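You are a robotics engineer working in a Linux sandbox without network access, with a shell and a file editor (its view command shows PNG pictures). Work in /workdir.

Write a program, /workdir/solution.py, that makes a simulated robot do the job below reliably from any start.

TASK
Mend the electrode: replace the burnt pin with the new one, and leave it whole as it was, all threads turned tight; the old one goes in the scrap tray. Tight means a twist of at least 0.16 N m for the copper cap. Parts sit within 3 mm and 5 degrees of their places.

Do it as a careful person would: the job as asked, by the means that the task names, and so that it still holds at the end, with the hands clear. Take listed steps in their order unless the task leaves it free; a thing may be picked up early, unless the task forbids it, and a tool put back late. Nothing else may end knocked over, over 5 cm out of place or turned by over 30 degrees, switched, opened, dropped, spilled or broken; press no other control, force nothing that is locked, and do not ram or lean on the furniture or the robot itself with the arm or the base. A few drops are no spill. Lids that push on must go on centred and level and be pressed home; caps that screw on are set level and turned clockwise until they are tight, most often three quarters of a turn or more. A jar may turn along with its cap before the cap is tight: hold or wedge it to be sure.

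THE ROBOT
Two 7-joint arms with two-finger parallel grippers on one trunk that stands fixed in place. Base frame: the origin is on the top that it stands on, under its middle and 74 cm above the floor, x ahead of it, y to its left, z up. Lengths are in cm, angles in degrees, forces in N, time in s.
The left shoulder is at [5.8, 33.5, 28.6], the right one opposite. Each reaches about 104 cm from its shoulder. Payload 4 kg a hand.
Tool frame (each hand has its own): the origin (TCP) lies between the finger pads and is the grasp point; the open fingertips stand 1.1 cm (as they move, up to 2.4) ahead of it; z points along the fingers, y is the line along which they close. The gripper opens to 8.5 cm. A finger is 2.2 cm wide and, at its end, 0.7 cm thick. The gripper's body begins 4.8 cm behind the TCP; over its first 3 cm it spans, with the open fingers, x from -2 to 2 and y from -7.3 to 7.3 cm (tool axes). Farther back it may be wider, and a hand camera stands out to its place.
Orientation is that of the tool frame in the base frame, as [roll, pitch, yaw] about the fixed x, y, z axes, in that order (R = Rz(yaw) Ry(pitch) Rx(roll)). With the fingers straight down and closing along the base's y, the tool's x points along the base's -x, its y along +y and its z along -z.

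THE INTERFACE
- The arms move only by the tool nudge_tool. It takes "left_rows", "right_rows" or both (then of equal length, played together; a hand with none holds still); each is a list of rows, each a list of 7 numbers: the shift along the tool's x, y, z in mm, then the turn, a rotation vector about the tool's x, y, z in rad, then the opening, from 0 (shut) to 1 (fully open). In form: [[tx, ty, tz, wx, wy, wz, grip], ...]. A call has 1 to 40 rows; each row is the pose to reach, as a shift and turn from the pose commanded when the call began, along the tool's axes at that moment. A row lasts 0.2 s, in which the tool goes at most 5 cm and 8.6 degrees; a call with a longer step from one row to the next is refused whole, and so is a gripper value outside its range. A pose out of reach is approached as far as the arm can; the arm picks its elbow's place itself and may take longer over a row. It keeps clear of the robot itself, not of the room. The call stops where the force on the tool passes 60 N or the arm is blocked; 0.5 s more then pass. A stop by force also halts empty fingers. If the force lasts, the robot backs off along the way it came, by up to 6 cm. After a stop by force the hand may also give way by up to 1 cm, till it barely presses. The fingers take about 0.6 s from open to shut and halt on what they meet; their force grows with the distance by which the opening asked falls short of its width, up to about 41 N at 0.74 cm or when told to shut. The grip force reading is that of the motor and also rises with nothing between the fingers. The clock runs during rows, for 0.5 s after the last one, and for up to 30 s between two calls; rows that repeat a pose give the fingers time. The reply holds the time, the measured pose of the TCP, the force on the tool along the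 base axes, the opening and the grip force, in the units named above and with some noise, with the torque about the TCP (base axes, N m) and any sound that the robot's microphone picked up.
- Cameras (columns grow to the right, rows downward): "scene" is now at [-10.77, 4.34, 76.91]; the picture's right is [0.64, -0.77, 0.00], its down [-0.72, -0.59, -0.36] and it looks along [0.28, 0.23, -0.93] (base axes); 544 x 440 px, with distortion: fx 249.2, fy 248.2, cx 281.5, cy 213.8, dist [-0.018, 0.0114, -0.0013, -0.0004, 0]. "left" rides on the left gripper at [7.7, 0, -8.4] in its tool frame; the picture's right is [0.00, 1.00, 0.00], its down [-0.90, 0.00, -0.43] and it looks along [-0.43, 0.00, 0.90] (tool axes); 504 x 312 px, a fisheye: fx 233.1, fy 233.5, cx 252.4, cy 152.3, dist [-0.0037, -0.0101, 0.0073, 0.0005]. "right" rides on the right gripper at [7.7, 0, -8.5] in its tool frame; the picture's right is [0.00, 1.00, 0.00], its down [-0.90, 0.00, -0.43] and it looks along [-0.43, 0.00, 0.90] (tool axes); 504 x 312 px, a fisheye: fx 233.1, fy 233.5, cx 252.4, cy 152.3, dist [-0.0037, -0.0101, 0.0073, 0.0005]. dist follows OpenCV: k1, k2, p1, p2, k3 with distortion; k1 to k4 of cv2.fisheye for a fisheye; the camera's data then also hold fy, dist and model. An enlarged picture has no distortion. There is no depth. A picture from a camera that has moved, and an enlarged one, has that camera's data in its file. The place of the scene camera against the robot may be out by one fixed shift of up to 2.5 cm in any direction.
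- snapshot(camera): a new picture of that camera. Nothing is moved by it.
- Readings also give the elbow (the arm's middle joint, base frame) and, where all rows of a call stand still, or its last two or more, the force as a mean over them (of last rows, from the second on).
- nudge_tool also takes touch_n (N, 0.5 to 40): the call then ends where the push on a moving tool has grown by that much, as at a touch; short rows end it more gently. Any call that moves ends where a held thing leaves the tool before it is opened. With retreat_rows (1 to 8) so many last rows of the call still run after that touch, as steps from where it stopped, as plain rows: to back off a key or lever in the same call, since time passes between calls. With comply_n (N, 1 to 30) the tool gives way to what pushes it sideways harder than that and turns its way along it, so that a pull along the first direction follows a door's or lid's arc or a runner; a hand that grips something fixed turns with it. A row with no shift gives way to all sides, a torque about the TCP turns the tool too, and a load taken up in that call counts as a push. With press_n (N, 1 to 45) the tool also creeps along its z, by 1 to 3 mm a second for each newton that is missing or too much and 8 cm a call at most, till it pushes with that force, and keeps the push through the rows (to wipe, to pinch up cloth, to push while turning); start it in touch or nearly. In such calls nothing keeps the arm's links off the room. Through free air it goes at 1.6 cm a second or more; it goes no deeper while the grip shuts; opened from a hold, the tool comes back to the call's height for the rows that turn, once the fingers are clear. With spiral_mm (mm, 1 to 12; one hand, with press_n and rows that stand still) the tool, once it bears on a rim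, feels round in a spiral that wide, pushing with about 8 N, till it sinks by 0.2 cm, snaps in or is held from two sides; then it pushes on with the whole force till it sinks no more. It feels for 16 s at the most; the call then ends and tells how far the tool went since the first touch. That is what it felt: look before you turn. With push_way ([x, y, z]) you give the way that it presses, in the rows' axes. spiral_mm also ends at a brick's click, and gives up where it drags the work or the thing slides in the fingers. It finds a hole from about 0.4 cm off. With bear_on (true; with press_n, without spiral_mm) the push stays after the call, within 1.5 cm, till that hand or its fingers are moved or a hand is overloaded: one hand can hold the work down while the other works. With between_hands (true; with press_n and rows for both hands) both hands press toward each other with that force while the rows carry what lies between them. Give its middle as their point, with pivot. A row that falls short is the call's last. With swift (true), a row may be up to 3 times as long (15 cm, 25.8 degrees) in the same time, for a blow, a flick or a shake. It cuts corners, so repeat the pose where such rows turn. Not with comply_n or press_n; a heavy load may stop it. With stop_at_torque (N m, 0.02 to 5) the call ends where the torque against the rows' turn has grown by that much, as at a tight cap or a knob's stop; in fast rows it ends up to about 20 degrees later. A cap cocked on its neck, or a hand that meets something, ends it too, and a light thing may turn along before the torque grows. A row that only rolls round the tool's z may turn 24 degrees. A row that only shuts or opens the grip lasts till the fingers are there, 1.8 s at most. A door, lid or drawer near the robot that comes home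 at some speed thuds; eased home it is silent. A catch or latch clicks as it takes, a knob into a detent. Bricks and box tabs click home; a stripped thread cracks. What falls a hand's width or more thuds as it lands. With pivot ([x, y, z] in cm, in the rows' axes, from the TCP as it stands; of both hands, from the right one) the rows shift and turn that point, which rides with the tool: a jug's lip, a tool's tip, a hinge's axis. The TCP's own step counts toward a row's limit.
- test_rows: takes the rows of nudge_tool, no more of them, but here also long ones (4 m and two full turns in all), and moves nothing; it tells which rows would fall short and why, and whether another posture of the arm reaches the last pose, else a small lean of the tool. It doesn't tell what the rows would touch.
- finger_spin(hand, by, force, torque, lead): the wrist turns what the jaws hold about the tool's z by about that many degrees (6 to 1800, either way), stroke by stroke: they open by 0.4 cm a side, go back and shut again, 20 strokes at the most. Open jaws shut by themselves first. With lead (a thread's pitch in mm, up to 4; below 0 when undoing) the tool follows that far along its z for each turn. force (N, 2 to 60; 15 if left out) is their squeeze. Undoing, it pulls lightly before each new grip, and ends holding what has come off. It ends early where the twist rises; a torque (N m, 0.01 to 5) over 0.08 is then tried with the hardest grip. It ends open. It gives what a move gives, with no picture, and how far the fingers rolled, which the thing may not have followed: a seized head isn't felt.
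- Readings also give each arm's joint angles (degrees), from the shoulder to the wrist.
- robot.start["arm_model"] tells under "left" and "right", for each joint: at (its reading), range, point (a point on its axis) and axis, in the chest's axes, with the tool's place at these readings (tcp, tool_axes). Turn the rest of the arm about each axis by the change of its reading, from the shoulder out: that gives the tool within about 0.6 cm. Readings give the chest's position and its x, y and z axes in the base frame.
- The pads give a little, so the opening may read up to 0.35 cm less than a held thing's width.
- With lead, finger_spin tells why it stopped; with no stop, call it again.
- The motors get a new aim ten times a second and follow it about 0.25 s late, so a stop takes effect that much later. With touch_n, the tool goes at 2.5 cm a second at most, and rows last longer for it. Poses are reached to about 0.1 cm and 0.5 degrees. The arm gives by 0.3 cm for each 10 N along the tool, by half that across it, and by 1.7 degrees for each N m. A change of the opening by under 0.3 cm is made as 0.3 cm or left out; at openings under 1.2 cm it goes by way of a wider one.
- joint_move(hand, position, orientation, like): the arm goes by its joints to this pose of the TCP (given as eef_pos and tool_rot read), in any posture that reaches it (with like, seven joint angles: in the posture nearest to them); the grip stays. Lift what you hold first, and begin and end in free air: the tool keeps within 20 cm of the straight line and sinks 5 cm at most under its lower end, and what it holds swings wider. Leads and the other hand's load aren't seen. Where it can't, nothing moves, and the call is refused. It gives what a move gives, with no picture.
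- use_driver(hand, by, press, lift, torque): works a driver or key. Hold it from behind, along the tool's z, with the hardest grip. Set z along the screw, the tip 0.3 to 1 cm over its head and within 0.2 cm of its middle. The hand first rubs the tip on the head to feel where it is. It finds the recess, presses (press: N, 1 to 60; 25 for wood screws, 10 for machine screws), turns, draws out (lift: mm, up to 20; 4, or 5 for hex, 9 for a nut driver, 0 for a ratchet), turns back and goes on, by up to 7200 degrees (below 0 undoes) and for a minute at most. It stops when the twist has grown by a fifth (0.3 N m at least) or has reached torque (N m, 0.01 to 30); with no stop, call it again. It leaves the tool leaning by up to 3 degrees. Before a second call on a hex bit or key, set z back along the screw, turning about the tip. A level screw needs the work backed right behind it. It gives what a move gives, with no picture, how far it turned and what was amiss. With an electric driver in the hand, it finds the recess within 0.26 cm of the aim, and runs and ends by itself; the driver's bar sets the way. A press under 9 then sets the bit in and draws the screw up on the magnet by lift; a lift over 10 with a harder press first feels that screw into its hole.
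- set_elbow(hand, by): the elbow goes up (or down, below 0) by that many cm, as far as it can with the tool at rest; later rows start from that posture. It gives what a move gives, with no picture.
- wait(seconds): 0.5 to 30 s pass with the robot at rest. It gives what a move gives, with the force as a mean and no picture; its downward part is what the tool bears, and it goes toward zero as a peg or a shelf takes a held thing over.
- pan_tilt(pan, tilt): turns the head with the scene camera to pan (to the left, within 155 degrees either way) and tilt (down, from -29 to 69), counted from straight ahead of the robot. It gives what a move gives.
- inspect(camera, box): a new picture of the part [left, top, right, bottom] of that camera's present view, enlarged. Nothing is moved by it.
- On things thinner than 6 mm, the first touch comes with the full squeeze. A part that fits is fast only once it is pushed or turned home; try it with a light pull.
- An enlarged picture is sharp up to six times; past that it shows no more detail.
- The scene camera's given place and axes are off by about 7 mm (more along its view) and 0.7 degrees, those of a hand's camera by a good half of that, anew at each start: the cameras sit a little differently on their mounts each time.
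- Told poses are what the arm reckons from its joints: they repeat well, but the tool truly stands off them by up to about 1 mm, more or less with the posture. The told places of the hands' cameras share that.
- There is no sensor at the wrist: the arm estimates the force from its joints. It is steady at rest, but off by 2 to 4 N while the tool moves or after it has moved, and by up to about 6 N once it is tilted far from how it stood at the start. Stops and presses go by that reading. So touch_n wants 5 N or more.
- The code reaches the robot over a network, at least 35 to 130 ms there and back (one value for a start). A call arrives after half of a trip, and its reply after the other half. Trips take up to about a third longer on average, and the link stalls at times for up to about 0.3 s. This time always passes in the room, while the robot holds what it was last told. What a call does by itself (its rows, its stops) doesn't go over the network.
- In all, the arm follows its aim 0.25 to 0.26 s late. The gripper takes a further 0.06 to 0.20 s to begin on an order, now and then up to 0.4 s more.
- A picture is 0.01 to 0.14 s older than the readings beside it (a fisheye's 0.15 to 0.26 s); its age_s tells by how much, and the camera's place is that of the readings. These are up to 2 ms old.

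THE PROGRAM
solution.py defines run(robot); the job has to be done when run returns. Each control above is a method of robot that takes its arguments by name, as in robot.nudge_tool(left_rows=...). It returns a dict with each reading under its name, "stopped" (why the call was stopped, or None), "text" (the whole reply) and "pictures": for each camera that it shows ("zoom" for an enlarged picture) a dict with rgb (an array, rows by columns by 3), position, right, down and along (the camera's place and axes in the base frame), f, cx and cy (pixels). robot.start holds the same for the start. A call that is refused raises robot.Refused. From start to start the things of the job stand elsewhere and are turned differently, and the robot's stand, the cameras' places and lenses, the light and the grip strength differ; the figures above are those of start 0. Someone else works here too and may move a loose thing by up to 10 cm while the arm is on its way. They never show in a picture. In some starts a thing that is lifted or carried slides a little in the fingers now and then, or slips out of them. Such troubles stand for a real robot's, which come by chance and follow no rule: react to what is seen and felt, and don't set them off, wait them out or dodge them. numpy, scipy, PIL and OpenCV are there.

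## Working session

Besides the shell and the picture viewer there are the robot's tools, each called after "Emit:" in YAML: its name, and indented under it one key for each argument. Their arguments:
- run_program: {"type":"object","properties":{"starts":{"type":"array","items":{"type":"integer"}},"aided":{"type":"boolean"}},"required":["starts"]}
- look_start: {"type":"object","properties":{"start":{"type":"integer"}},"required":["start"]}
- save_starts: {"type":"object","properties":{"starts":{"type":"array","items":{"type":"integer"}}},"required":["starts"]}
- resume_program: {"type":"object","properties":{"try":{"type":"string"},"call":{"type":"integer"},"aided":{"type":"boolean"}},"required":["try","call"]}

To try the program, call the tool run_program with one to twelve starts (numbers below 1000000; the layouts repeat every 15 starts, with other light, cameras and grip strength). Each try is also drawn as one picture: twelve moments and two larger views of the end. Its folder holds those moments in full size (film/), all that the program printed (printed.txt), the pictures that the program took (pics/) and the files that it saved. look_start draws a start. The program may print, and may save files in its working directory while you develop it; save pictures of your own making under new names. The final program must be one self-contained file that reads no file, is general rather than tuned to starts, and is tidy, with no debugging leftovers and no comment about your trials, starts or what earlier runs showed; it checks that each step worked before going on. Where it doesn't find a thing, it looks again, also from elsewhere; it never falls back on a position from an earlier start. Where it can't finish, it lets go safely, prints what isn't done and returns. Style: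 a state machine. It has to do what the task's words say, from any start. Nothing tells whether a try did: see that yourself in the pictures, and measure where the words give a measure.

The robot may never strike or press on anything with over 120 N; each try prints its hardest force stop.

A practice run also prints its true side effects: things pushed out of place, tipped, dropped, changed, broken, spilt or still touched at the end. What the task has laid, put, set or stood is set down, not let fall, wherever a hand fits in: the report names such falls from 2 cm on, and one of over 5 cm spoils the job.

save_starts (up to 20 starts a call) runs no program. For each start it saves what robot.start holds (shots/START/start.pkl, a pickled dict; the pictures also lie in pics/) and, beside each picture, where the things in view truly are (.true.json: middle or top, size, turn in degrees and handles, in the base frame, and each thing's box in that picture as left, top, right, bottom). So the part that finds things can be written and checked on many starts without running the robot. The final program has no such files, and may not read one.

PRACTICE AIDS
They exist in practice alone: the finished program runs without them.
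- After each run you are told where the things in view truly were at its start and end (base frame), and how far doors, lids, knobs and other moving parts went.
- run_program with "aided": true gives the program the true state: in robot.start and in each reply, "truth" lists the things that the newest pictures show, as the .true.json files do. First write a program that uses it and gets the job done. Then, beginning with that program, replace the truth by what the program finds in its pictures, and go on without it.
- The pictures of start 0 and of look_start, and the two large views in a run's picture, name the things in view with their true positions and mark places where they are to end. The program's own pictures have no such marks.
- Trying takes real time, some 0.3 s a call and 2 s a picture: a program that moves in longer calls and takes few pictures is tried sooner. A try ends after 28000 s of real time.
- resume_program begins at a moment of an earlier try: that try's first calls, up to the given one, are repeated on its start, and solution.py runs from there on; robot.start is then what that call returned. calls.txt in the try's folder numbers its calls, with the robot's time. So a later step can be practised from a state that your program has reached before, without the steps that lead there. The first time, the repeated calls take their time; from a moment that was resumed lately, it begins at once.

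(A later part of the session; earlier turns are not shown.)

```bash
cd /workdir && ls runs | tail -12; cat runs/029_start13/log.txt | cut -c1-220 | tail -80
```

```text
027_start14
027_start2
027_start3
027_start6
028_start10
028_start14
028_start2
028_start6
029_start1
029_start13
029_start5
029_start7
  test left hand would fall short: row 1, 2, 3 (row 1: the arm would meet the robot's body; short by 4.8 cm and 0.0 degrees; another posture of the arm reaches the last pose)
  test left hand would fall short: row 1, 2, 3, 4 (row 1: the arm would meet the robot's body; short by 4.8 cm and 0.0 degrees; another posture of the arm reaches the last pose)
  test left hand would fall short: row 1, 2, 3, 7, 8, 9 (row 1: the arm would meet the robot's body; short by 4.8 cm and 0.0 degrees; another posture of the arm reaches the last
  test left hand would fall short: row 1, 2, 3, 4, 9, 10, 11, 12 (row 1: the arm would meet the robot's body; short by 4.8 cm and 0.0 degrees; another posture of the arm reaches
  test left hand would fall short: row 1, 2, 3, 4, 5 (row 1: the arm would meet the robot's body; short by 4.8 cm and 0.0 degrees; another posture of the arm reaches the last po
  test left hand would fall short: row 1, 2, 3, 4, 5, 6, 7, 8 (row 1: the arm would meet the robot's body; short by 4.8 cm and 0.0 degrees; another posture of the arm reaches th
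  test left hand would fall short: row 1, 2, 3, 4, 5, 6 (row 1: the arm would meet the robot's body; short by 4.8 cm and 0.0 degrees; another posture of the arm reaches the last
  test left hand would fall short: row 1, 2, 3, 4, 5, 6, 7, 8 (row 1: the arm would meet the robot's body; short by 4.8 cm and 0.0 degrees; another posture of the arm reaches th
  test left hand would fall short: row 1, 2, 3 (row 1: the arm would meet the robot's body; short by 4.8 cm and 0.0 degrees; another posture of the arm reaches the last pose)
  test left hand would fall short: row 1, 2, 3, 4 (row 1: the arm would meet the robot's body; short by 4.8 cm and 0.0 degrees; another posture of the arm reaches the last pose)
  test left hand would fall short: row 1, 2, 3 (row 1: the arm would meet the robot's body; short by 4.8 cm and 0.0 degrees; another posture of the arm reaches the last pose)
  test left hand would fall short: row 1, 2, 3, 4 (row 1: the arm would meet the robot's body; short by 4.8 cm and 0.0 degrees; another posture of the arm reaches the last pose)
  test left hand would fall short: row 1, 2, 3 (row 1: the arm would meet the robot's body; short by 4.8 cm and 0.0 degrees; another posture of the arm reaches the last pose)
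  test left hand would fall short: row 1, 2, 3, 4 (row 1: the arm would meet the robot's body; short by 4.8 cm and 0.0 degrees; another posture of the arm reaches the last pose)
  test left hand would fall short: row 1, 2, 3 (row 1: the arm would meet the robot's body; short by 4.8 cm and 0.0 degrees; another posture of the arm reaches the last pose)
  test left hand would fall short: row 1, 2, 3, 4 (row 1: the arm would meet the robot's body; short by 4.8 cm and 0.0 degrees; another posture of the arm reaches the last pose)
  test left hand would fall short: row 1, 2, 3, 4, 5 (row 1: the arm would meet the robot's body; short by 4.8 cm and 0.0 degrees; another posture of the arm reaches the last po
  test left hand would fall short: row 1, 2, 3, 4, 5, 6, 7, 8 (row 1: the arm would meet the robot's body; short by 4.8 cm and 0.0 degrees; another posture of the arm reaches th
  test left hand would fall short: row 1, 2, 3 (row 1: the arm would meet the robot's body; short by 4.8 cm and 0.0 degrees; another posture of the arm reaches the last pose)
  test left hand would fall short: row 1, 2, 3, 4 (row 1: the arm would meet the robot's body; short by 4.8 cm and 0.0 degrees; another posture of the arm reaches the last pose)
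  test left hand would fall short: row 1, 2, 3 (row 1: the arm would meet the robot's body; short by 4.8 cm and 0.0 degrees; another posture of the arm reaches the last pose)
  test left hand would fall short: row 1, 2, 3, 4 (row 1: the arm would meet the robot's body; short by 4.8 cm and 0.0 degrees; another posture of the arm reaches the last pose)
  test left hand would fall short: row 1, 2, 3 (row 1: the arm would meet the robot's body; short by 4.8 cm and 0.0 degrees; another posture of the arm reaches the last pose)
  test left hand would fall short: row 1, 2, 3, 4 (row 1: the arm would meet the robot's body; short by 4.8 cm and 0.0 degrees; another posture of the arm reaches the last pose)
  test left hand would fall short: row 1, 2, 3 (row 1: the arm would meet the robot's body; short by 4.8 cm and 0.0 degrees; another posture of the arm reaches the last pose)
  test left hand would fall short: row 1, 2, 3, 4 (row 1: the arm would meet the robot's body; short by 4.8 cm and 0.0 degrees; another posture of the arm reaches the last pose)
  test left hand would fall short: row 1, 2, 3, 4, 5 (row 1: the arm would meet the robot's body; short by 4.8 cm and 0.0 degrees; another posture of the arm reaches the last po
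  test left hand would fall short: row 1, 2, 3, 4, 5, 6, 7, 8 (row 1: the arm would meet the robot's body; short by 4.8 cm and 0.0 degrees; another posture of the arm reaches th
  test left hand would fall short: row 1, 2, 3, 4, 5 (row 1: the arm would meet the robot's body; short by 4.8 cm and 0.0 degrees; another posture of the arm reaches the last po
  test left hand would fall short: row 1, 2, 3, 4, 5, 6, 7, 8 (row 1: the arm would meet the robot's body; short by 4.8 cm and 0.0 degrees; another posture of the arm reaches th
  test left hand would fall short: row 1, 2, 3, 4, 5, 6, 7 (row 1: the arm would meet the robot's body; short by 4.8 cm and 0.0 degrees; another posture of the arm reaches the l
  test left hand would fall short: row 1, 2, 3, 4, 5, 6, 7, 8, 9 (row 1: the arm would meet the robot's body; short by 4.8 cm and 0.0 degrees; another posture of the arm reaches
  test left hand would fall short: row 1, 2, 3 (row 1: the arm would meet the robot's body; short by 4.8 cm and 0.0 degrees; another posture of the arm reaches the last pose)
  test left hand would fall short: row 1, 2, 3, 4 (row 1: the arm would meet the robot's body; short by 4.8 cm and 0.0 degrees; another posture of the arm reaches the last pose)
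  test left hand would fall short: row 1, 2, 3, 7, 8, 9 (row 1: the arm would meet the robot's body; short by 4.8 cm and 0.0 degrees; another posture of the arm reaches the last
  test left hand would fall short: row 1, 2, 3, 4, 9, 10, 11, 12 (row 1: the arm would meet the robot's body; short by 4.8 cm and 0.0 degrees; another posture of the arm reaches
  test left hand would fall short: row 1, 2, 3, 4, 5 (row 1: the arm would meet the robot's body; short by 4.8 cm and 0.0 degrees; another posture of the arm reaches the last po
  test left hand would fall short: row 1, 2, 3, 4, 5, 6, 7, 8 (row 1: the arm would meet the robot's body; short by 4.8 cm and 0.0 degrees; another posture of the arm reaches th
  test left hand would fall short: row 1, 2, 3, 4, 5 (row 1: the arm would meet the robot's body; short by 4.8 cm and 0.0 degrees; another posture of the arm reaches the last po
  test left hand would fall short: row 1, 2, 3, 4, 5, 6, 7, 8 (row 1: the arm would meet the robot's body; short by 4.8 cm and 0.0 degrees; another posture of the arm reaches th
  test left hand would fall short: row 1, 2, 3, 4, 5, 6 (row 1: the arm would meet the robot's body; short by 4.8 cm and 0.0 degrees; another posture of the arm reaches the last
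  test left hand would fall short: row 1, 2, 3, 4, 5, 6, 7, 8 (row 1: the arm would meet the robot's body; short by 4.8 cm and 0.0 degrees; another posture of the arm reaches th
  test left hand would fall short: row 1, 2, 3 (row 1: the arm would meet the robot's body; short by 4.8 cm and 0.0 degrees; another posture of the arm reaches the last pose)
  test left hand would fall short: row 1, 2, 3, 4 (row 1: the arm would meet the robot's body; short by 4.8 cm and 0.0 degrees; another posture of the arm reaches the last pose)
  test left hand would fall short: row 1, 2, 3 (row 1: the arm would meet the robot's body; short by 4.8 cm and 0.0 degrees; another posture of the arm reaches the last pose)
  test left hand would fall short: row 1, 2, 3, 4 (row 1: the arm would meet the robot's body; short by 4.8 cm and 0.0 degrees; another posture of the arm reaches the last pose)
  test left hand would fall short: row 1, 2, 3 (row 1: the arm would meet the robot's body; short by 4.8 cm and 0.0 degrees; another posture of the arm reaches the last pose)
  test left hand would fall short: row 1, 2, 3, 4 (row 1: the arm would meet the robot's body; short by 4.8 cm and 0.0 degrees; another posture of the arm reaches the last pose)
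  test left hand would fall short: row 1, 2, 3 (row 1: the arm would meet the robot's body; short by 4.8 cm and 0.0 degrees; another posture of the arm reaches the last pose)
  test left hand would fall short: row 1, 2, 3, 4 (row 1: the arm would meet the robot's body; short by 4.8 cm and 0.0 degrees; another posture of the arm reaches the last pose)
  test left hand would fall short: row 1, 2, 3, 4, 5, 6 (row 1: the arm would meet the robot's body; short by 4.8 cm and 0.0 degrees; another posture of the arm reaches the last
  test left hand would fall short: row 1, 2, 3, 4, 5, 6, 7, 8 (row 1: the arm would meet the robot's body; short by 4.8 cm and 0.0 degrees; another posture of the arm reaches th
  test left hand would fall short: row 1, 2, 3 (row 1: the arm would meet the robot's body; short by 4.8 cm and 0.0 degrees; another posture of the arm reaches the last pose)
  test left hand would fall short: row 1, 2, 3, 4 (row 1: the arm would meet the robot's body; short by 4.8 cm and 0.0 degrees; another posture of the arm reaches the last pose)
  test left hand would fall short: row 1, 2, 3, 4, 5 (row 1: the arm would meet the robot's body; short by 4.8 cm and 0.0 degrees; another posture of the arm reaches the last po
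  test left hand would fall short: row 1, 2, 3, 4, 5, 6, 7, 8 (row 1: the arm would meet the robot's body; short by 4.8 cm and 0.0 degrees; another posture of the arm reaches th
  test left hand would fall short: row 1, 2, 3, 4, 5 (row 1: the arm would meet the robot's body; short by 4.8 cm and 0.0 degrees; another posture of the arm reaches the last po
  test left hand would fall short: row 1, 2, 3, 4, 5 (row 1: the arm would meet the robot's body; short by 4.8 cm and 0.0 degrees; another posture of the arm reaches the last po
  test left hand would fall short: row 1, 2, 3, 7, 8, 9 (row 1: the arm would meet the robot's body; short by 4.8 cm and 0.0 degrees; another posture of the arm reaches the last
  test left hand would fall short: row 1, 2, 3, 4, 9, 10, 11, 12 (row 1: the arm would meet the robot's body; short by 4.8 cm and 0.0 degrees; another posture of the arm reaches
  test left hand would fall short: row 1, 2, 3 (row 1: the arm would meet the robot's body; short by 4.8 cm and 0.0 degrees; another posture of the arm reaches the last pose)
  test left hand would fall short: row 1, 2, 3, 4 (row 1: the arm would meet the robot's body; short by 4.8 cm and 0.0 degrees; another posture of the arm reaches the last pose)
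  test left hand would fall short: row 1, 2, 3, 4, 5, 6 (row 1: the arm would meet the robot's body; short by 4.8 cm and 0.0 degrees; another posture of the arm reaches the last
  test left hand would fall short: row 1, 2, 3, 4, 5, 6, 7, 8 (row 1: the arm would meet the robot's body; short by 4.8 cm and 0.0 degrees; another posture of the arm reaches th
  test left hand would fall short: row 1, 2, 3 (row 1: the arm would meet the robot's body; short by 4.8 cm and 0.0 degrees; another posture of the arm reaches the last pose)
  test left hand would fall short: row 1, 2, 3, 4 (row 1: the arm would meet the robot's body; short by 4.8 cm and 0.0 degrees; another posture of the arm reaches the last pose)
  test left hand would fall short: row 1, 2, 3 (row 1: the arm would meet the robot's body; short by 4.8 cm and 0.0 degrees; another posture of the arm reaches the last pose)
  test left hand would fall short: row 1, 2, 3, 4 (row 1: the arm would meet the robot's body; short by 4.8 cm and 0.0 degrees; another posture of the arm reaches the last pose)
  test left hand would fall short: row 1, 2, 3, 4, 5 (row 1: the arm would meet the robot's body; short by 4.8 cm and 0.0 degrees; another posture of the arm reaches the last po
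  test left hand would fall short: row 1, 2, 3, 4, 5, 6, 7, 8 (row 1: the arm would meet the robot's body; short by 4.8 cm and 0.0 degrees; another posture of the arm reaches th
PRINT take_new: the new pin is nowhere to be seen
  957 t617 nudge l[23.45 6.02 10.87] az-0.1 ln-0.1 F[-1 1 2] Tz-0.03 w2.40 gf0 >> left hand out of reach, approached as far as the arm can: row 3 (row 3: the arm would meet the robot's body; short by 2.1 cm and 0.0 degre
      off [-0.03 0.02 -13.13] 0.11
  958 t618 nudge l[23.46 6.01 10.95] az-0.1 ln-0.1 F[-1 0 2] Tz0.05 w2.40 gf0 >> left hand out of reach, approached as far as the arm can: row 1 (row 1: the arm would meet the robot's body; short by 1.8 cm and 0.0 degree
      off [-0.02 0.01 -13.05] 0.11
  959 t619 nudge l[23.46 6.02 10.94] az-0.1 ln-0.1 F[-1 0 2] Tz0.05 w2.40 gf0 >> left hand out of reach, approached as far as the arm can: row 1 (row 1: the arm would meet the robot's body; short by 1.9 cm and 0.0 degree
      off [-0.02 0.02 -13.06] 0.11
PRINT While stopping: the left arm fell short of its aim
PRINT Not finished: the new pin is not in the electrode; the cap is not screwed on tight.
      off [-0.02 -0.01 -0.03] 0.15
```

```bash
cd /workdir/dev && sed -n 300,390p src/e_job.py
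```

```text
    def pick_up(self, part):
        """Takes the part from where it was just seen; False if this arm can't get at it."""
        arm, on_electrode = self.arm, self.bench.on_electrode(part.pose)
        arm.grip(part.width + 1.7)
        plain = self.go_best(self.grips(part, askew=False), part)
        option = plain or self.go_best(self.grips(part, askew=True), part)
        if option is None:
            return False
        self.makeshift = plain is None
        self.failed_grips.append(option.make())
        if option.opening > arm.opening:
            arm.grip(option.opening)
        if not on_electrode and not self.recheck(part):
            raise Setback(f"the {part.name} is no longer where it was")
        arm.move(option.make().shifted(UP * (option.rise - 1.0)), 1.5)
        if not arm.lower(option.make(), 8.0, 0.25):
            raise Setback(f"the hand met something on its way down to the {part.name}")
        if not on_electrode and lean_of(arm.aim) > -20 and not self.recheck(part):
            raise Setback(f"the {part.name} is no longer where it was")
        if mismatch(arm.tool, option.make()) > 0.12:
            arm.move(option.make(), 0.3)
        arm.grip(0.0)
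        if not 0.75 * part.width < arm.width < option.opening - 0.5:
            raise Setback(f"the fingers missed the {part.name}")
        self.failed_grips.clear()
        self.hold(part)
        self.lift((PIN_TOP if part is self.cap else NECK_TOP) if on_electrode else 2.0)
        return True

    def lift(self, top):
        """Draws the load slowly straight up till it is well above that height."""
        arm = self.arm
        lowest = (arm.aim @ arm.grasp)(arm.load.shape.cloud)[:, 2].min()
        arm.move(arm.aim.shifted(UP * max(top + 1.6 - lowest, 1.0)), 0.7)
        self.see_grasp()

    # Putting down

    def put_pose(self, point, azimuth, tilt):
        """The tool pose that rests the load at the point, tilted toward the azimuth."""
        shape = self.arm.load.shape
        R = tool_axes(azimuth, slant_of(self.arm.grasp) - tilt)
        load = Pose(R=R) @ self.arm.grasp
        middle = load(UP * shape.length / 2) if lies(load) else load.p
        return Pose([*(point - middle)[:2], point[2] - load(shape.cloud)[:, 2].min()], R)

    def puts(self, point, tilts, rise, cost=0.0, azimuths=range(0, 360, 20)):
        """The ways to put the load at the point; tilts gives each allowed tilt its cost."""
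        for tilt, more in tilts.items():
            total = cost + more + lean_cost(slant_of(self.arm.grasp) - tilt)
            for azimuth in azimuths if total < np.inf else ():
                yield Option(total, partial(self.put_pose, point, azimuth, tilt), self.arm.width + 1.5, rise)

    def carry(self, options):
        """Brings the load over its place and returns the option taken."""
        option = self.go_best(options)
        if option is None:
            raise Setback(f"there is no way to put the {self.arm.load.name} down")
        self.see_grasp()
        return option

    def touch_down(self, option, near, force):
        """Lines the load up near its place and lowers it; False if it stays well above that."""
        arm, goal = self.arm, option.make()
        arm.move(goal.shifted(UP * near), 1.0)
        slack = 0.45 if arm.load is self.cap else 0.8
        if arm.lower(goal.shifted(UP * -0.2), force, slack):
            return True
        self.see_grasp()
        return arm.tool.p[2] - option.make().p[2] < slack - 0.2

    def let_go(self):
        """Opens the fingers and draws the hand up out of the way."""
        arm = self.arm
        if arm.load:
            arm.load.pose, arm.load = arm.tool @ arm.grasp, None
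        arm.grip(arm.width + 1.5)
        arm.move(arm.aim.shifted(UP * 5.0), 1.0)

    def set_down(self):
        """Puts the load on a free spot: standing if it can, else with its top toward the open front."""
        arm, part, options = self.arm, self.arm.load, []
        tilts = {slant_of(arm.grasp) - arm.lean_taken: 16.0, **({} if self.makeshift else part.rests)}
        for spot, cost in self.bench.spots(part, self.worker.base):
            for option in self.puts(spot, tilts, 4.5, cost):
                pose = option.make() @ arm.grasp
                options.append(option._replace(cost=option.cost + 4.0 * lies(pose) * (1.0 - pose.axis[0])))
        if not self.touch_down(self.carry(options), 1.2, 6.0):
            self.bench.mark_taken((arm.tool @ arm.grasp).p)
            raise Setback(f"the {part.name} met something above the bench")
        self.let_go()
```

```bash
cd /workdir/dev && cat src/d_arm.py; cat debug.py | head -120
```

```text
# ------------------------------------------------------------------------------------------ arm

FULL_OPEN = 8.5


class Setback(Exception):
    """A step did not work out, so that things must be looked at anew."""


def mismatch(a, b):
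    """How far apart two tool poses put the TCP and the things near it."""
    points = [[0.0, 0.0, 0.0], [0.0, 0.0, 5.0], [4.0, 0.0, 0.0]]
    return np.linalg.norm(a(points) - b(points), axis=1).max()


def told_place(picture):
    axes = np.array([picture[way] for way in ("right", "down", "along")]).T
    return Pose(picture["position"], turn(turn_of(axes)))


class Arm:
    """One arm with its gripper and camera.

    aim is the pose last commanded; load is the loose part held, grasp its pose in the tool, and
    lean_taken the hand's lean when it took it.
    """

    def __init__(self, robot, name):
        self.robot, self.name, self.base = robot, name, ARM_BASES[name]
        self.side = 1 if name == "right" else -1
        self.reply = robot.start
        self.aim, self.opening = self.tool, FULL_OPEN
        self.load = self.grasp = self.lean_taken = None
        self.lens = robot.start["pictures"][name]
        self.mount = self.told_mount = self.tool.inverse() @ told_place(self.lens)
        self.calibrated = False

    @property
    def tool(self):
        turned = Rotation.from_euler("xyz", self.reply[self.name + "_tool_rot"], degrees=True)
        return Pose(self.reply[self.name + "_eef_pos"], turned.as_matrix())

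    @property
    def width(self):
        return float(self.reply[self.name + "_grip_width"])

    def twist(self, pose):
        """About how far the wrist is wound up at that pose."""
        return wrap(azimuth_of(pose) - bearing(pose.p - self.base))

    def path(self, start, goal, step=4.0, sweep=8.0):
        """Poses from start to goal that turn the hand the way that its wrist can go."""
        spin = (bearing(goal.p - self.base) + self.twist(goal)
                - bearing(start.p - self.base) - self.twist(start))
        swing = turn_of(turn(-spin * UP) @ goal.R @ start.R.T)
        count = max(np.linalg.norm(goal.p - start.p) / step, (abs(spin) + np.linalg.norm(swing)) / sweep)
        return [Pose(start.p + share * (goal.p - start.p),
                     turn(share * spin * UP) @ turn(share * swing) @ start.R)
                for share in np.linspace(0.0, 1.0, int(count) + 2)[1:]]

    def halfway(self, start, goal):
        """An upright pose between the two that keeps clear of the arm's own base and of the mast."""
        place = (start.p + goal.p) / 2
        place[0] = max(place[0], 20.0)
        away = (place - self.base) * [1, 1, 0]
        place += unit(away) * max(32.0 - np.linalg.norm(away), 0.0)
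        return Pose(place, tool_axes(bearing(away) + (self.twist(start) + self.twist(goal)) / 2))

    def rows(self, poses):
        steps = [self.aim.inverse() @ pose for pose in poses]
        return {self.name + "_rows": [[*(10 * step.p).tolist(), *np.radians(turn_of(step.R)).tolist(),
                                       float(self.opening / FULL_OPEN)] for step in steps]}

    def reaches(self, poses):
        """Whether the arm can go through these poses, one after the other."""
        chain = [self.aim]
        for pose in poses:
            chain += self.path(chain[-1], pose, 15.0, 45.0)
        try:
            return "every row is in reach" in self.robot.test_rows(**self.rows(chain[1:]))["text"]
        except self.robot.Refused:
            return False

    def play(self, poses, **options):
        """Goes through the poses in one call; False if it was stopped on the way."""
        start = self.aim
        self.reply = self.robot.nudge_tool(**self.rows(poses), **options)
        self.aim = poses[-1]
        if "on the row's line" in self.reply["text"]:
            way = unit(self.aim.p - start.p)
            self.aim = Pose(start.p + way * (way @ (self.tool.p - start.p)), start.R)
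        elif self.reply["stopped"] or "press_n" in options:
            self.aim = self.tool
        self.feel_load()
        return not self.reply["stopped"]

    def feel_load(self):
        if self.load and (self.width < 0.5 * self.load.width or "left the tool" in self.reply["text"]):
            part, self.load = self.load, None
            part.pose, part.lost_at = None, (self.tool @ self.grasp).p
            self.reply = self.robot.wait(seconds=3.0)
            raise Setback(f"the {part.name} slipped out of the fingers")

    def move(self, goal, step=4.0):
        """Goes to the goal through free air.  A small miss is partly made up for in later moves."""
        for _ in range(3):
            poses = self.path(self.aim, goal, step) + [goal, goal]
            for first in range(0, len(poses), 20):
                if not self.play(poses[first:first + 20]):
                    raise Setback(f"the {self.name} arm was stopped: {self.reply['stopped']}")
            if mismatch(self.tool, goal) < 0.22:
                miss = goal.inverse() @ self.tool
                self.aim = goal @ Pose(0.4 * miss.p, turn(0.4 * turn_of(miss.R)))
                return
            self.aim = self.tool
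        if mismatch(self.tool, goal) > 0.5:
            raise Setback(f"the {self.name} arm fell short of its aim")

    def lower(self, goal, force, slack):
        """Goes down to the goal, or to a firm touch; False if that is over slack above it."""
        for _ in range(4):
            before = self.tool.p[2]
            step = max(0.2, (self.aim.p[2] - goal.p[2]) / 30)
            self.play(self.path(self.aim, goal, step), touch_n=force)
            if self.tool.p[2] - goal.p[2] < slack:
                return True
            if before - self.tool.p[2] < 0.15:
                break
        return False

    def roll(self, angle, step=20.0, **options):
        """Turns the hand about its own axis, clockwise from above; False if it was stopped."""
        shares = np.linspace(0.0, 1.0, int(np.ceil(abs(angle) / step)) + 1)[1:]
        return self.play([self.aim.rolled(angle * share) for share in shares], **options)

    def grip(self, opening):
        self.opening = min(opening, FULL_OPEN)
        self.play([self.aim] * 3)

    def swing_to(self, place, azimuth):
        """Goes by the joints to a place high over the bench, with the elbow up."""
        goal = Pose(place, tool_axes(azimuth))
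        like = [self.side * bearing(goal.p - self.base), 20, 0, 90, 0, 70, self.side * self.twist(goal)]
        turned = Rotation.from_matrix(goal.R).as_euler("xyz", degrees=True)
        try:
            self.reply = self.robot.joint_move(hand=self.name, position=goal.p.tolist(),
                                               orientation=turned.tolist(), like=[float(v) for v in like])
            self.aim = self.tool
        except self.robot.Refused:
            self.move(goal)

    def park(self):
        if self.aim.p[2] < 24.0:
            self.move(self.aim.at_height(24.0))
        self.swing_to([30.0, -62.0 * self.side, 34.0], -40.0 * self.side)

    def view(self, picture):
        return View(picture, told_place(picture) @ self.told_mount.inverse(), self.mount, self.width)

    def snapshot(self):
        return self.view(self.robot.snapshot(camera=self.name)["pictures"][self.name])

    def zoom(self, point, half):
        """An enlarged view of what lies within half cm of the point; None if it is out of sight."""
        wide = View(self.lens, self.tool, self.mount, self.width)
        centre, reach = wide.project(point), max(36.0, half / wide.pixel_size(point))
        if not wide.frames(centre, 15):
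            return None
        box = np.clip([centre - reach, centre + reach], 0, wide.size).round().astype(int)
        return self.view(self.robot.inspect(camera=self.name, box=box.ravel().tolist())["pictures"]["zoom"])

    def calibrate(self):
        """Finds how the camera truly sits on the hand, from the edges of the open fingers."""
        self.grip(FULL_OPEN)
        for _ in range(4):
            pictures = [self.zoom(self.tool([0.5, side * 4.5, -0.7]), 2.7).picture for side in (1, -1)]
            views = [View(picture, Pose(), self.mount, FULL_OPEN) for picture in pictures]
            shifts = lattice(span(1.2, 0.06), span(1.2, 0.06), span(1.5, 0.15)) @ self.mount.R.T
            spread = [0.5, 0.5, 0.5, 0.4, 0.4, 0.4]
            pads, _ = fit(views, OPEN_PADS, [Pose()], shifts, spread, blur=3.0)
            pads, share = refine(views, OPEN_PADS, pads, spread)
            if share > 0.75:
                self.mount, self.calibrated = pads.inverse() @ self.mount, True
                return
            self.move(self.aim.rolled(-25.0 * self.side))
        raise Setback(f"the {self.name} camera does not show its fingers clearly")


# ---- development only
import builtins as _b, time as _time, traceback as _tb, sys as _sys, pickle as _pk
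_log=open('log.txt','w'); _n=[0]; _last={}
def _l(*a): _b.print(*a,file=_log,flush=True)
def print(*a):
    _l('PRINT',*a)
    if a[0].startswith(('Done','Not')): _b.print(a[0][:60])
def _f(v,n=2): return '['+' '.join('%.*f'%(n,x) for x in np.ravel(v))+']'
_fit=fit
def fit(views,shape,starts,shifts,spread,axes=np.eye(3),hiding=(),**kw):
    t=_time.process_time(); pose,share=_fit(views,shape,starts,shifts,spread,axes,hiding,**kw); _n[0]+=1
    who=_sys._getframe(1).f_code.co_name; name=[k for k in('CAP','PIN','BODY','WHOLE','OPEN_PADS') if globals()[k] is shape][0]
    extra=''
    if who=='in_fingers': g=views[0].tool.inverse()@pose; extra='grasp %s slant %.1f'%(_f(g.p),slant_of(g))
    mid=pose(UP*getattr(shape,'length',0)/2)
    tr=[t_ for t_ in _last.get('truth') or [] if t_['name'] in {'CAP':['copper cap'],'PIN':['pin','burnt pin']}.get(name,[])]
    if tr:
        t_=min(tr,key=lambda t_:np.linalg.norm(mid-t_['centre'])); extra+=' ERR %s tilt %s %s'%(_f(mid-t_['centre']),t_['tilt'],t_['name'])
    _l('FIT',_n[0],who,name,'q%.2f'%share,_f(pose.p),'tilt %.1f yaw %.0f'%(pose.tilt,bearing(pose.R[:,0])),extra,'%.1fs'%(_time.process_time()-t))
    im=np.ascontiguousarray(views[0].picture['rgb']).astype(np.uint8).copy()
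    for u in Outline(views[0],shape,pose,hiding).pixels: cv2.circle(im,(int(round(u[0]*16)),int(round(u[1]*16))),14,(0,255,255),-1,cv2.LINE_AA,4)
    cv2.imwrite('fit_%03d.jpg'%_n[0],im[...,::-1])
    v=views[0]; pr=lambda P:(P.p,P.R); nm=lambda s:[k for k in('CAP','PIN','BODY','WHOLE','OPEN_PADS') if globals()[k] is s][0]
    if name!='OPEN_PADS': _pk.dump(dict(who=who,jpg=cv2.imencode('.jpg',np.asarray(v.picture['rgb'],np.uint8),[1,97])[1],lens={k:x for k,x in v.picture.items() if k!='rgb'},tool=pr(v.tool),cam=pr(v.camera),width=v.width,shape=name,starts=[pr(s) for s in starts],shifts=shifts.astype(np.float32),spread=spread,axes=axes,hiding=[(nm(s),pr(P)) for s,P in hiding],kw=kw,pose=pr(pose),share=share,truth=tr),open('fit_%03d.pkl'%_n[0],'wb'))
    return pose,share
class _Robot:
    def __init__(s,r): s.r=r; s.start=r.start; s.Refused=r.Refused; s.k=0
    def __getattr__(s,name):
        def call(**kw):
            try: r=getattr(s.r,name)(**kw)
            except s.Refused as e: _l('REFUSED',name,str(e)[:200]); raise
            s.k+=1
            if name=='test_rows': _l('  test',r['text'][:170].replace('\n',' ')); return r
            if 'truth' in r and r.get('pictures'): _last['truth']=r['truth']
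            h=kw.get('hand') or kw.get('camera') or ('left' if 'left_rows' in kw else 'right')
            if name in('inspect','snapshot'): _l('  %d %s'%(s.k,name)); return r
            P=Pose(r[h+'_eef_pos'],Rotation.from_euler('xyz',r[h+'_tool_rot'],degrees=True).as_matrix())
            ex=' | '.join(l.split('; the commanded')[0][:200] for l in r['text'].split('\n') if not l.startswith(('left_','right_','clock','chest','head','stops so')) and 'joints allow' not in l)
            _l('  %d t%.0f %s %s%s az%.1f ln%.1f F%s Tz%.2f w%.2f gf%.0f'%(s.k,r['clock'],name[:5],h[0],_f(P.p),wrap(azimuth_of(P)),lean_of(P),_f(r[h+'_force'],0),r[h+'_torque'][2],r[h+'_grip_width'],r[h+'_gripper_force']),*[k for k in kw if not k.endswith('rows') and name=='nudge_tool'],('>> '+ex) if ex else '')
            return r
        return call
def _state(name):
    f=getattr(Job,name)
    def g(self,*a): _l('STATE',name); return f(self,*a)
    setattr(Job,name,g)
for _s in 'survey measure unscrew stow_cap take_burnt scrap take_new insert take_cap put_cap tighten finish recover'.split(): _state(_s)
def _wrap(cls):
    _lr=cls.looks_right
    def _looks(self,view,pose):
        ok=_lr(self,view,pose)
        if cls is Pin: _l('   colour',self.name,ok,'light %.2f'%np.median(view.read(view.light,pose(np.vstack([circle(0.2,z,6) for z in (4.4,4.7,5.0)])))))
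        elif not ok: _l('   colour cap False')
        return ok
    cls.looks_right=_looks
_wrap(Pin); _wrap(Cap)
_inf=Pin.in_fingers
def _in(self,view,start):
    P=_inf(self,view,start); g=view.tool.inverse()@P; mid=P(UP*2.8)
    tr=[t for t in _last.get('truth') or [] if t['name'] in('pin','burnt pin')]; ex=''
    if tr: t=min(tr,key=lambda t:np.linalg.norm(mid-t['centre'])); ex='ERR %s tilt %s %s'%(_f(mid-t['centre']),t['tilt'],t['name'])
    _l('FIT 0 in_fingers PIN q1.00 slid %.2f grasp %s slant %.1f'%(P.p[2]-start.p[2],_f(g.p),slant_of(g)),ex); return P
Pin.in_fingers=_in
_play=Arm.play
def _pl(self,poses,**o):
    try: return _play(self,poses,**o)
    finally: _l('      off',_f(self.tool.p-poses[-1].p),'%.2f'%np.linalg.norm(turn_of(self.tool.R@poses[-1].R.T)))
Arm.play=_pl
_run=run
def run(robot):
    try: _run(_Robot(robot))
    except Exception: _l(_tb.format_exc()); raise
    j=_last['job']
    try:
        robot.pan_tilt(pan=0,tilt=-29)
        for a in j.arms:
            if a is not j.arm: a.robot=robot; a.move(Pose([48,-58*a.side,40],tool_axes(0,80)))
    except Exception as e: _l('end',e)
_ji=Job.__init__
def _init(self,robot): _ji(self,robot); _last['job']=self
Job.__init__=_init
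_pk_up=Handler.pick_up
def _pu(self,part):
    try: return _pk_up(self,part)
    finally: _l('PRINT   pick makeshift',self.makeshift,'lean %.0f'%lean_of(self.arm.aim),self.arm.name,'w %.2f'%self.arm.width) if self.makeshift or abs(lean_of(self.arm.aim))>5 else 0
Handler.pick_up=_pu
```

```bash
cd /workdir && grep -v "^  test" runs/029_start13/log.txt | cut -c1-250 | tail -60
```

```text
FIT 68 recheck PIN q0.10 [19.08 9.94 0.69] tilt 89.8 yaw 93  ERR [-0.53 9.07 0.00] tilt 90 pin 0.2s
PRINT   pick makeshift False lean -35 left w 2.52
PRINT take_new: the new pin is no longer where it was
STATE recover
STATE take_new
  352 t508 nudge l[23.87 10.22 17.97] az2.7 ln-35.2 F[-1 1 2] Tz0.07 w2.52 gf0 
      off [0.00 -0.03 -0.03] 0.13
  353 t512 nudge l[19.64 10.03 18.02] az-57.2 ln-0.2 F[-0 2 1] Tz-0.09 w2.52 gf0 
      off [0.02 -0.00 0.02] 0.30
  354 snapshot
  355 inspect
FIT 69 recheck PIN q0.16 [19.25 10.11 0.69] tilt 89.6 yaw 92  ERR [-0.35 9.21 0.01] tilt 90 pin 0.2s
  356 inspect
FIT 70 identify PIN q0.48 [23.65 2.92 0.00] tilt 0.0 yaw 0  ERR [1.25 1.92 2.10] tilt 90 pin 0.2s
FIT 71 identify PIN q0.89 [23.81 3.52 0.70] tilt 90.2 yaw -27  ERR [0.15 0.02 -0.01] tilt 90 pin 1.3s
   colour new pin True light 1.00
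  357 t515 nudge l[19.64 10.03 18.02] az-57.1 ln-0.2 F[-0 2 1] Tz-0.09 w2.52 gf0 
      off [0.01 -0.00 0.01] 0.23
  359 t518 nudge l[22.04 0.12 6.43] az-116.6 ln0.0 F[-1 2 0] Tz0.01 w2.52 gf0 
      off [-0.06 -0.01 -0.08] 0.23
  360 inspect
FIT 72 recheck PIN q0.96 [23.70 3.51 0.67] tilt 90.0 yaw -27  ERR [0.03 0.02 -0.03] tilt 90 pin 0.2s
  361 t519 nudge l[22.02 0.13 5.55] az-117.1 ln0.0 F[-2 2 1] Tz0.04 w2.52 gf0 
      off [0.04 0.01 0.06] 0.15
  362 t523 nudge l[21.99 0.15 2.43] az-117.1 ln0.0 F[0 2 1] Tz-0.06 w2.52 gf0 touch_n 
      off [0.01 0.03 -0.06] 0.15
  363 inspect
FIT 73 recheck PIN q0.88 [23.68 3.51 0.63] tilt 90.1 yaw -27  ERR [0.01 0.02 -0.08] tilt 90 pin 0.2s
  364 t525 nudge l[21.97 0.15 2.43] az-117.1 ln0.0 F[0 2 1] Tz-0.06 w0.96 gf40 
      off [-0.01 0.03 -0.06] 0.15
  365 t528 nudge l[21.94 0.18 6.07] az-117.1 ln0.0 F[0 1 2] Tz-0.10 w0.92 gf40 
      off [-0.04 0.06 -0.04] 0.15
  366 inspect
FIT 0 in_fingers PIN q1.00 slid 0.00 grasp [-3.77 0.00 1.80] slant 90.1 ERR [0.08 -0.08 -0.14] tilt 88 pin
STATE insert
  370 t530 nudge l[21.95 0.12 7.04] az-117.1 ln0.0 F[0 3 1] Tz-0.02 w0.92 gf40 
      off [-0.01 -0.03 0.03] 0.09
  371 t534 nudge l[23.49 6.00 7.01] az-0.1 ln0.0 F[-2 2 1] Tz0.08 w0.92 gf40 
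      off [0.02 0.00 0.00] 0.15
  372 inspect
FIT 0 in_fingers PIN q1.00 slid 0.00 grasp [-3.77 0.00 1.80] slant 90.1 ERR [0.15 -0.02 -0.22] tilt 88 pin
  373 t535 nudge l[23.49 6.06 3.67] az-0.1 ln0.0 F[-2 2 0] Tz-0.03 w0.92 gf40 
      off [0.02 0.06 -0.04] 0.15
  374 t537 nudge l[23.43 5.98 2.42] az-0.1 ln-0.2 F[0 1 2] Tz-0.01 w0.92 gf40 touch_n 
      off [-0.04 -0.02 0.11] 0.29
  375 t539 nudge l[23.42 5.98 2.36] az-0.1 ln-0.1 F[0 1 2] Tz0.04 w2.40 gf0 
      off [-0.05 -0.02 0.05] 0.21
  376 t541 nudge l[23.50 6.01 7.34] az-0.1 ln-0.1 F[0 2 1] Tz-0.10 w2.40 gf0 
      off [0.03 0.01 0.03] 0.18
STATE take_new
PRINT take_new: the new pin is nowhere to be seen
  957 t617 nudge l[23.45 6.02 10.87] az-0.1 ln-0.1 F[-1 1 2] Tz-0.03 w2.40 gf0 >> left hand out of reach, approached as far as the arm can: row 3 (row 3: the arm would meet the robot's body; short by 2.1 cm and 0.0 degrees)
      off [-0.03 0.02 -13.13] 0.11
  958 t618 nudge l[23.46 6.01 10.95] az-0.1 ln-0.1 F[-1 0 2] Tz0.05 w2.40 gf0 >> left hand out of reach, approached as far as the arm can: row 1 (row 1: the arm would meet the robot's body; short by 1.8 cm and 0.0 degrees)
      off [-0.02 0.01 -13.05] 0.11
  959 t619 nudge l[23.46 6.02 10.94] az-0.1 ln-0.1 F[-1 0 2] Tz0.05 w2.40 gf0 >> left hand out of reach, approached as far as the arm can: row 1 (row 1: the arm would meet the robot's body; short by 1.9 cm and 0.0 degrees)
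      off [-0.02 0.02 -13.06] 0.11
PRINT While stopping: the left arm fell short of its aim
PRINT Not finished: the new pin is not in the electrode; the cap is not screwed on tight.
      off [-0.02 -0.01 -0.03] 0.15
```

```bash
cd /workdir && ls runs/029_start13 | grep -v fit_ ; ls runs/029_start13/film; sed -n 370,378p runs/029_start13/calls.txt | cut -c1-300; grep -n "^  test" runs/029_start13/log.txt | grep -v "every row" | head -5 | cut -c1-250
```

```text
calls.txt
film
film.png
log.txt
pics
printed.txt
solution.py
00_0s.png
01_35s.png
02_69s.png
03_91s.png
04_117s.png
05_146s.png
06_205s.png
07_252s.png
08_326s.png
09_409s.png
10_545s.png
11_625s.png
370 529.5 s nudge_tool
371 533.5 s nudge_tool
372 533.6 s inspect
373 535.4 s nudge_tool
374 537.4 s nudge_tool
375 538.8 s nudge_tool
376 541.0 s nudge_tool
377 541.1 s test_rows
378 541.3 s test_rows
56:  test left hand would fall short: row 8 (row 8: joint 6, 7 at its end (1 is at the shoulder); short by 0.2 cm and 27.0 degrees; another posture of the arm reaches the last pose
57:  test left hand would fall short: row 11 (row 11: joint 6, 7 at its end (1 is at the shoulder); short by 0.2 cm and 27.0 degrees; another posture of the arm reaches the last po
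400:  test left hand would fall short: row 4, 5, 6, 7, 8 (row 4: joint 4 at its end (1 is at the shoulder); short by 1.0 cm and 11.0 degrees; no clear posture reaches the last pose 
401:  test left hand would fall short: row 7, 8, 9, 10, 11 (row 7: joint 4 at its end (1 is at the shoulder); short by 5.6 cm and 28.0 degrees; no clear posture reaches the last pos
402:  test left hand would fall short: row 4, 5, 6, 7, 8 (row 4: joint 4 at its end (1 is at the shoulder); short by 3.3 cm and 37.0 degrees; no clear posture reaches the last pose 
```

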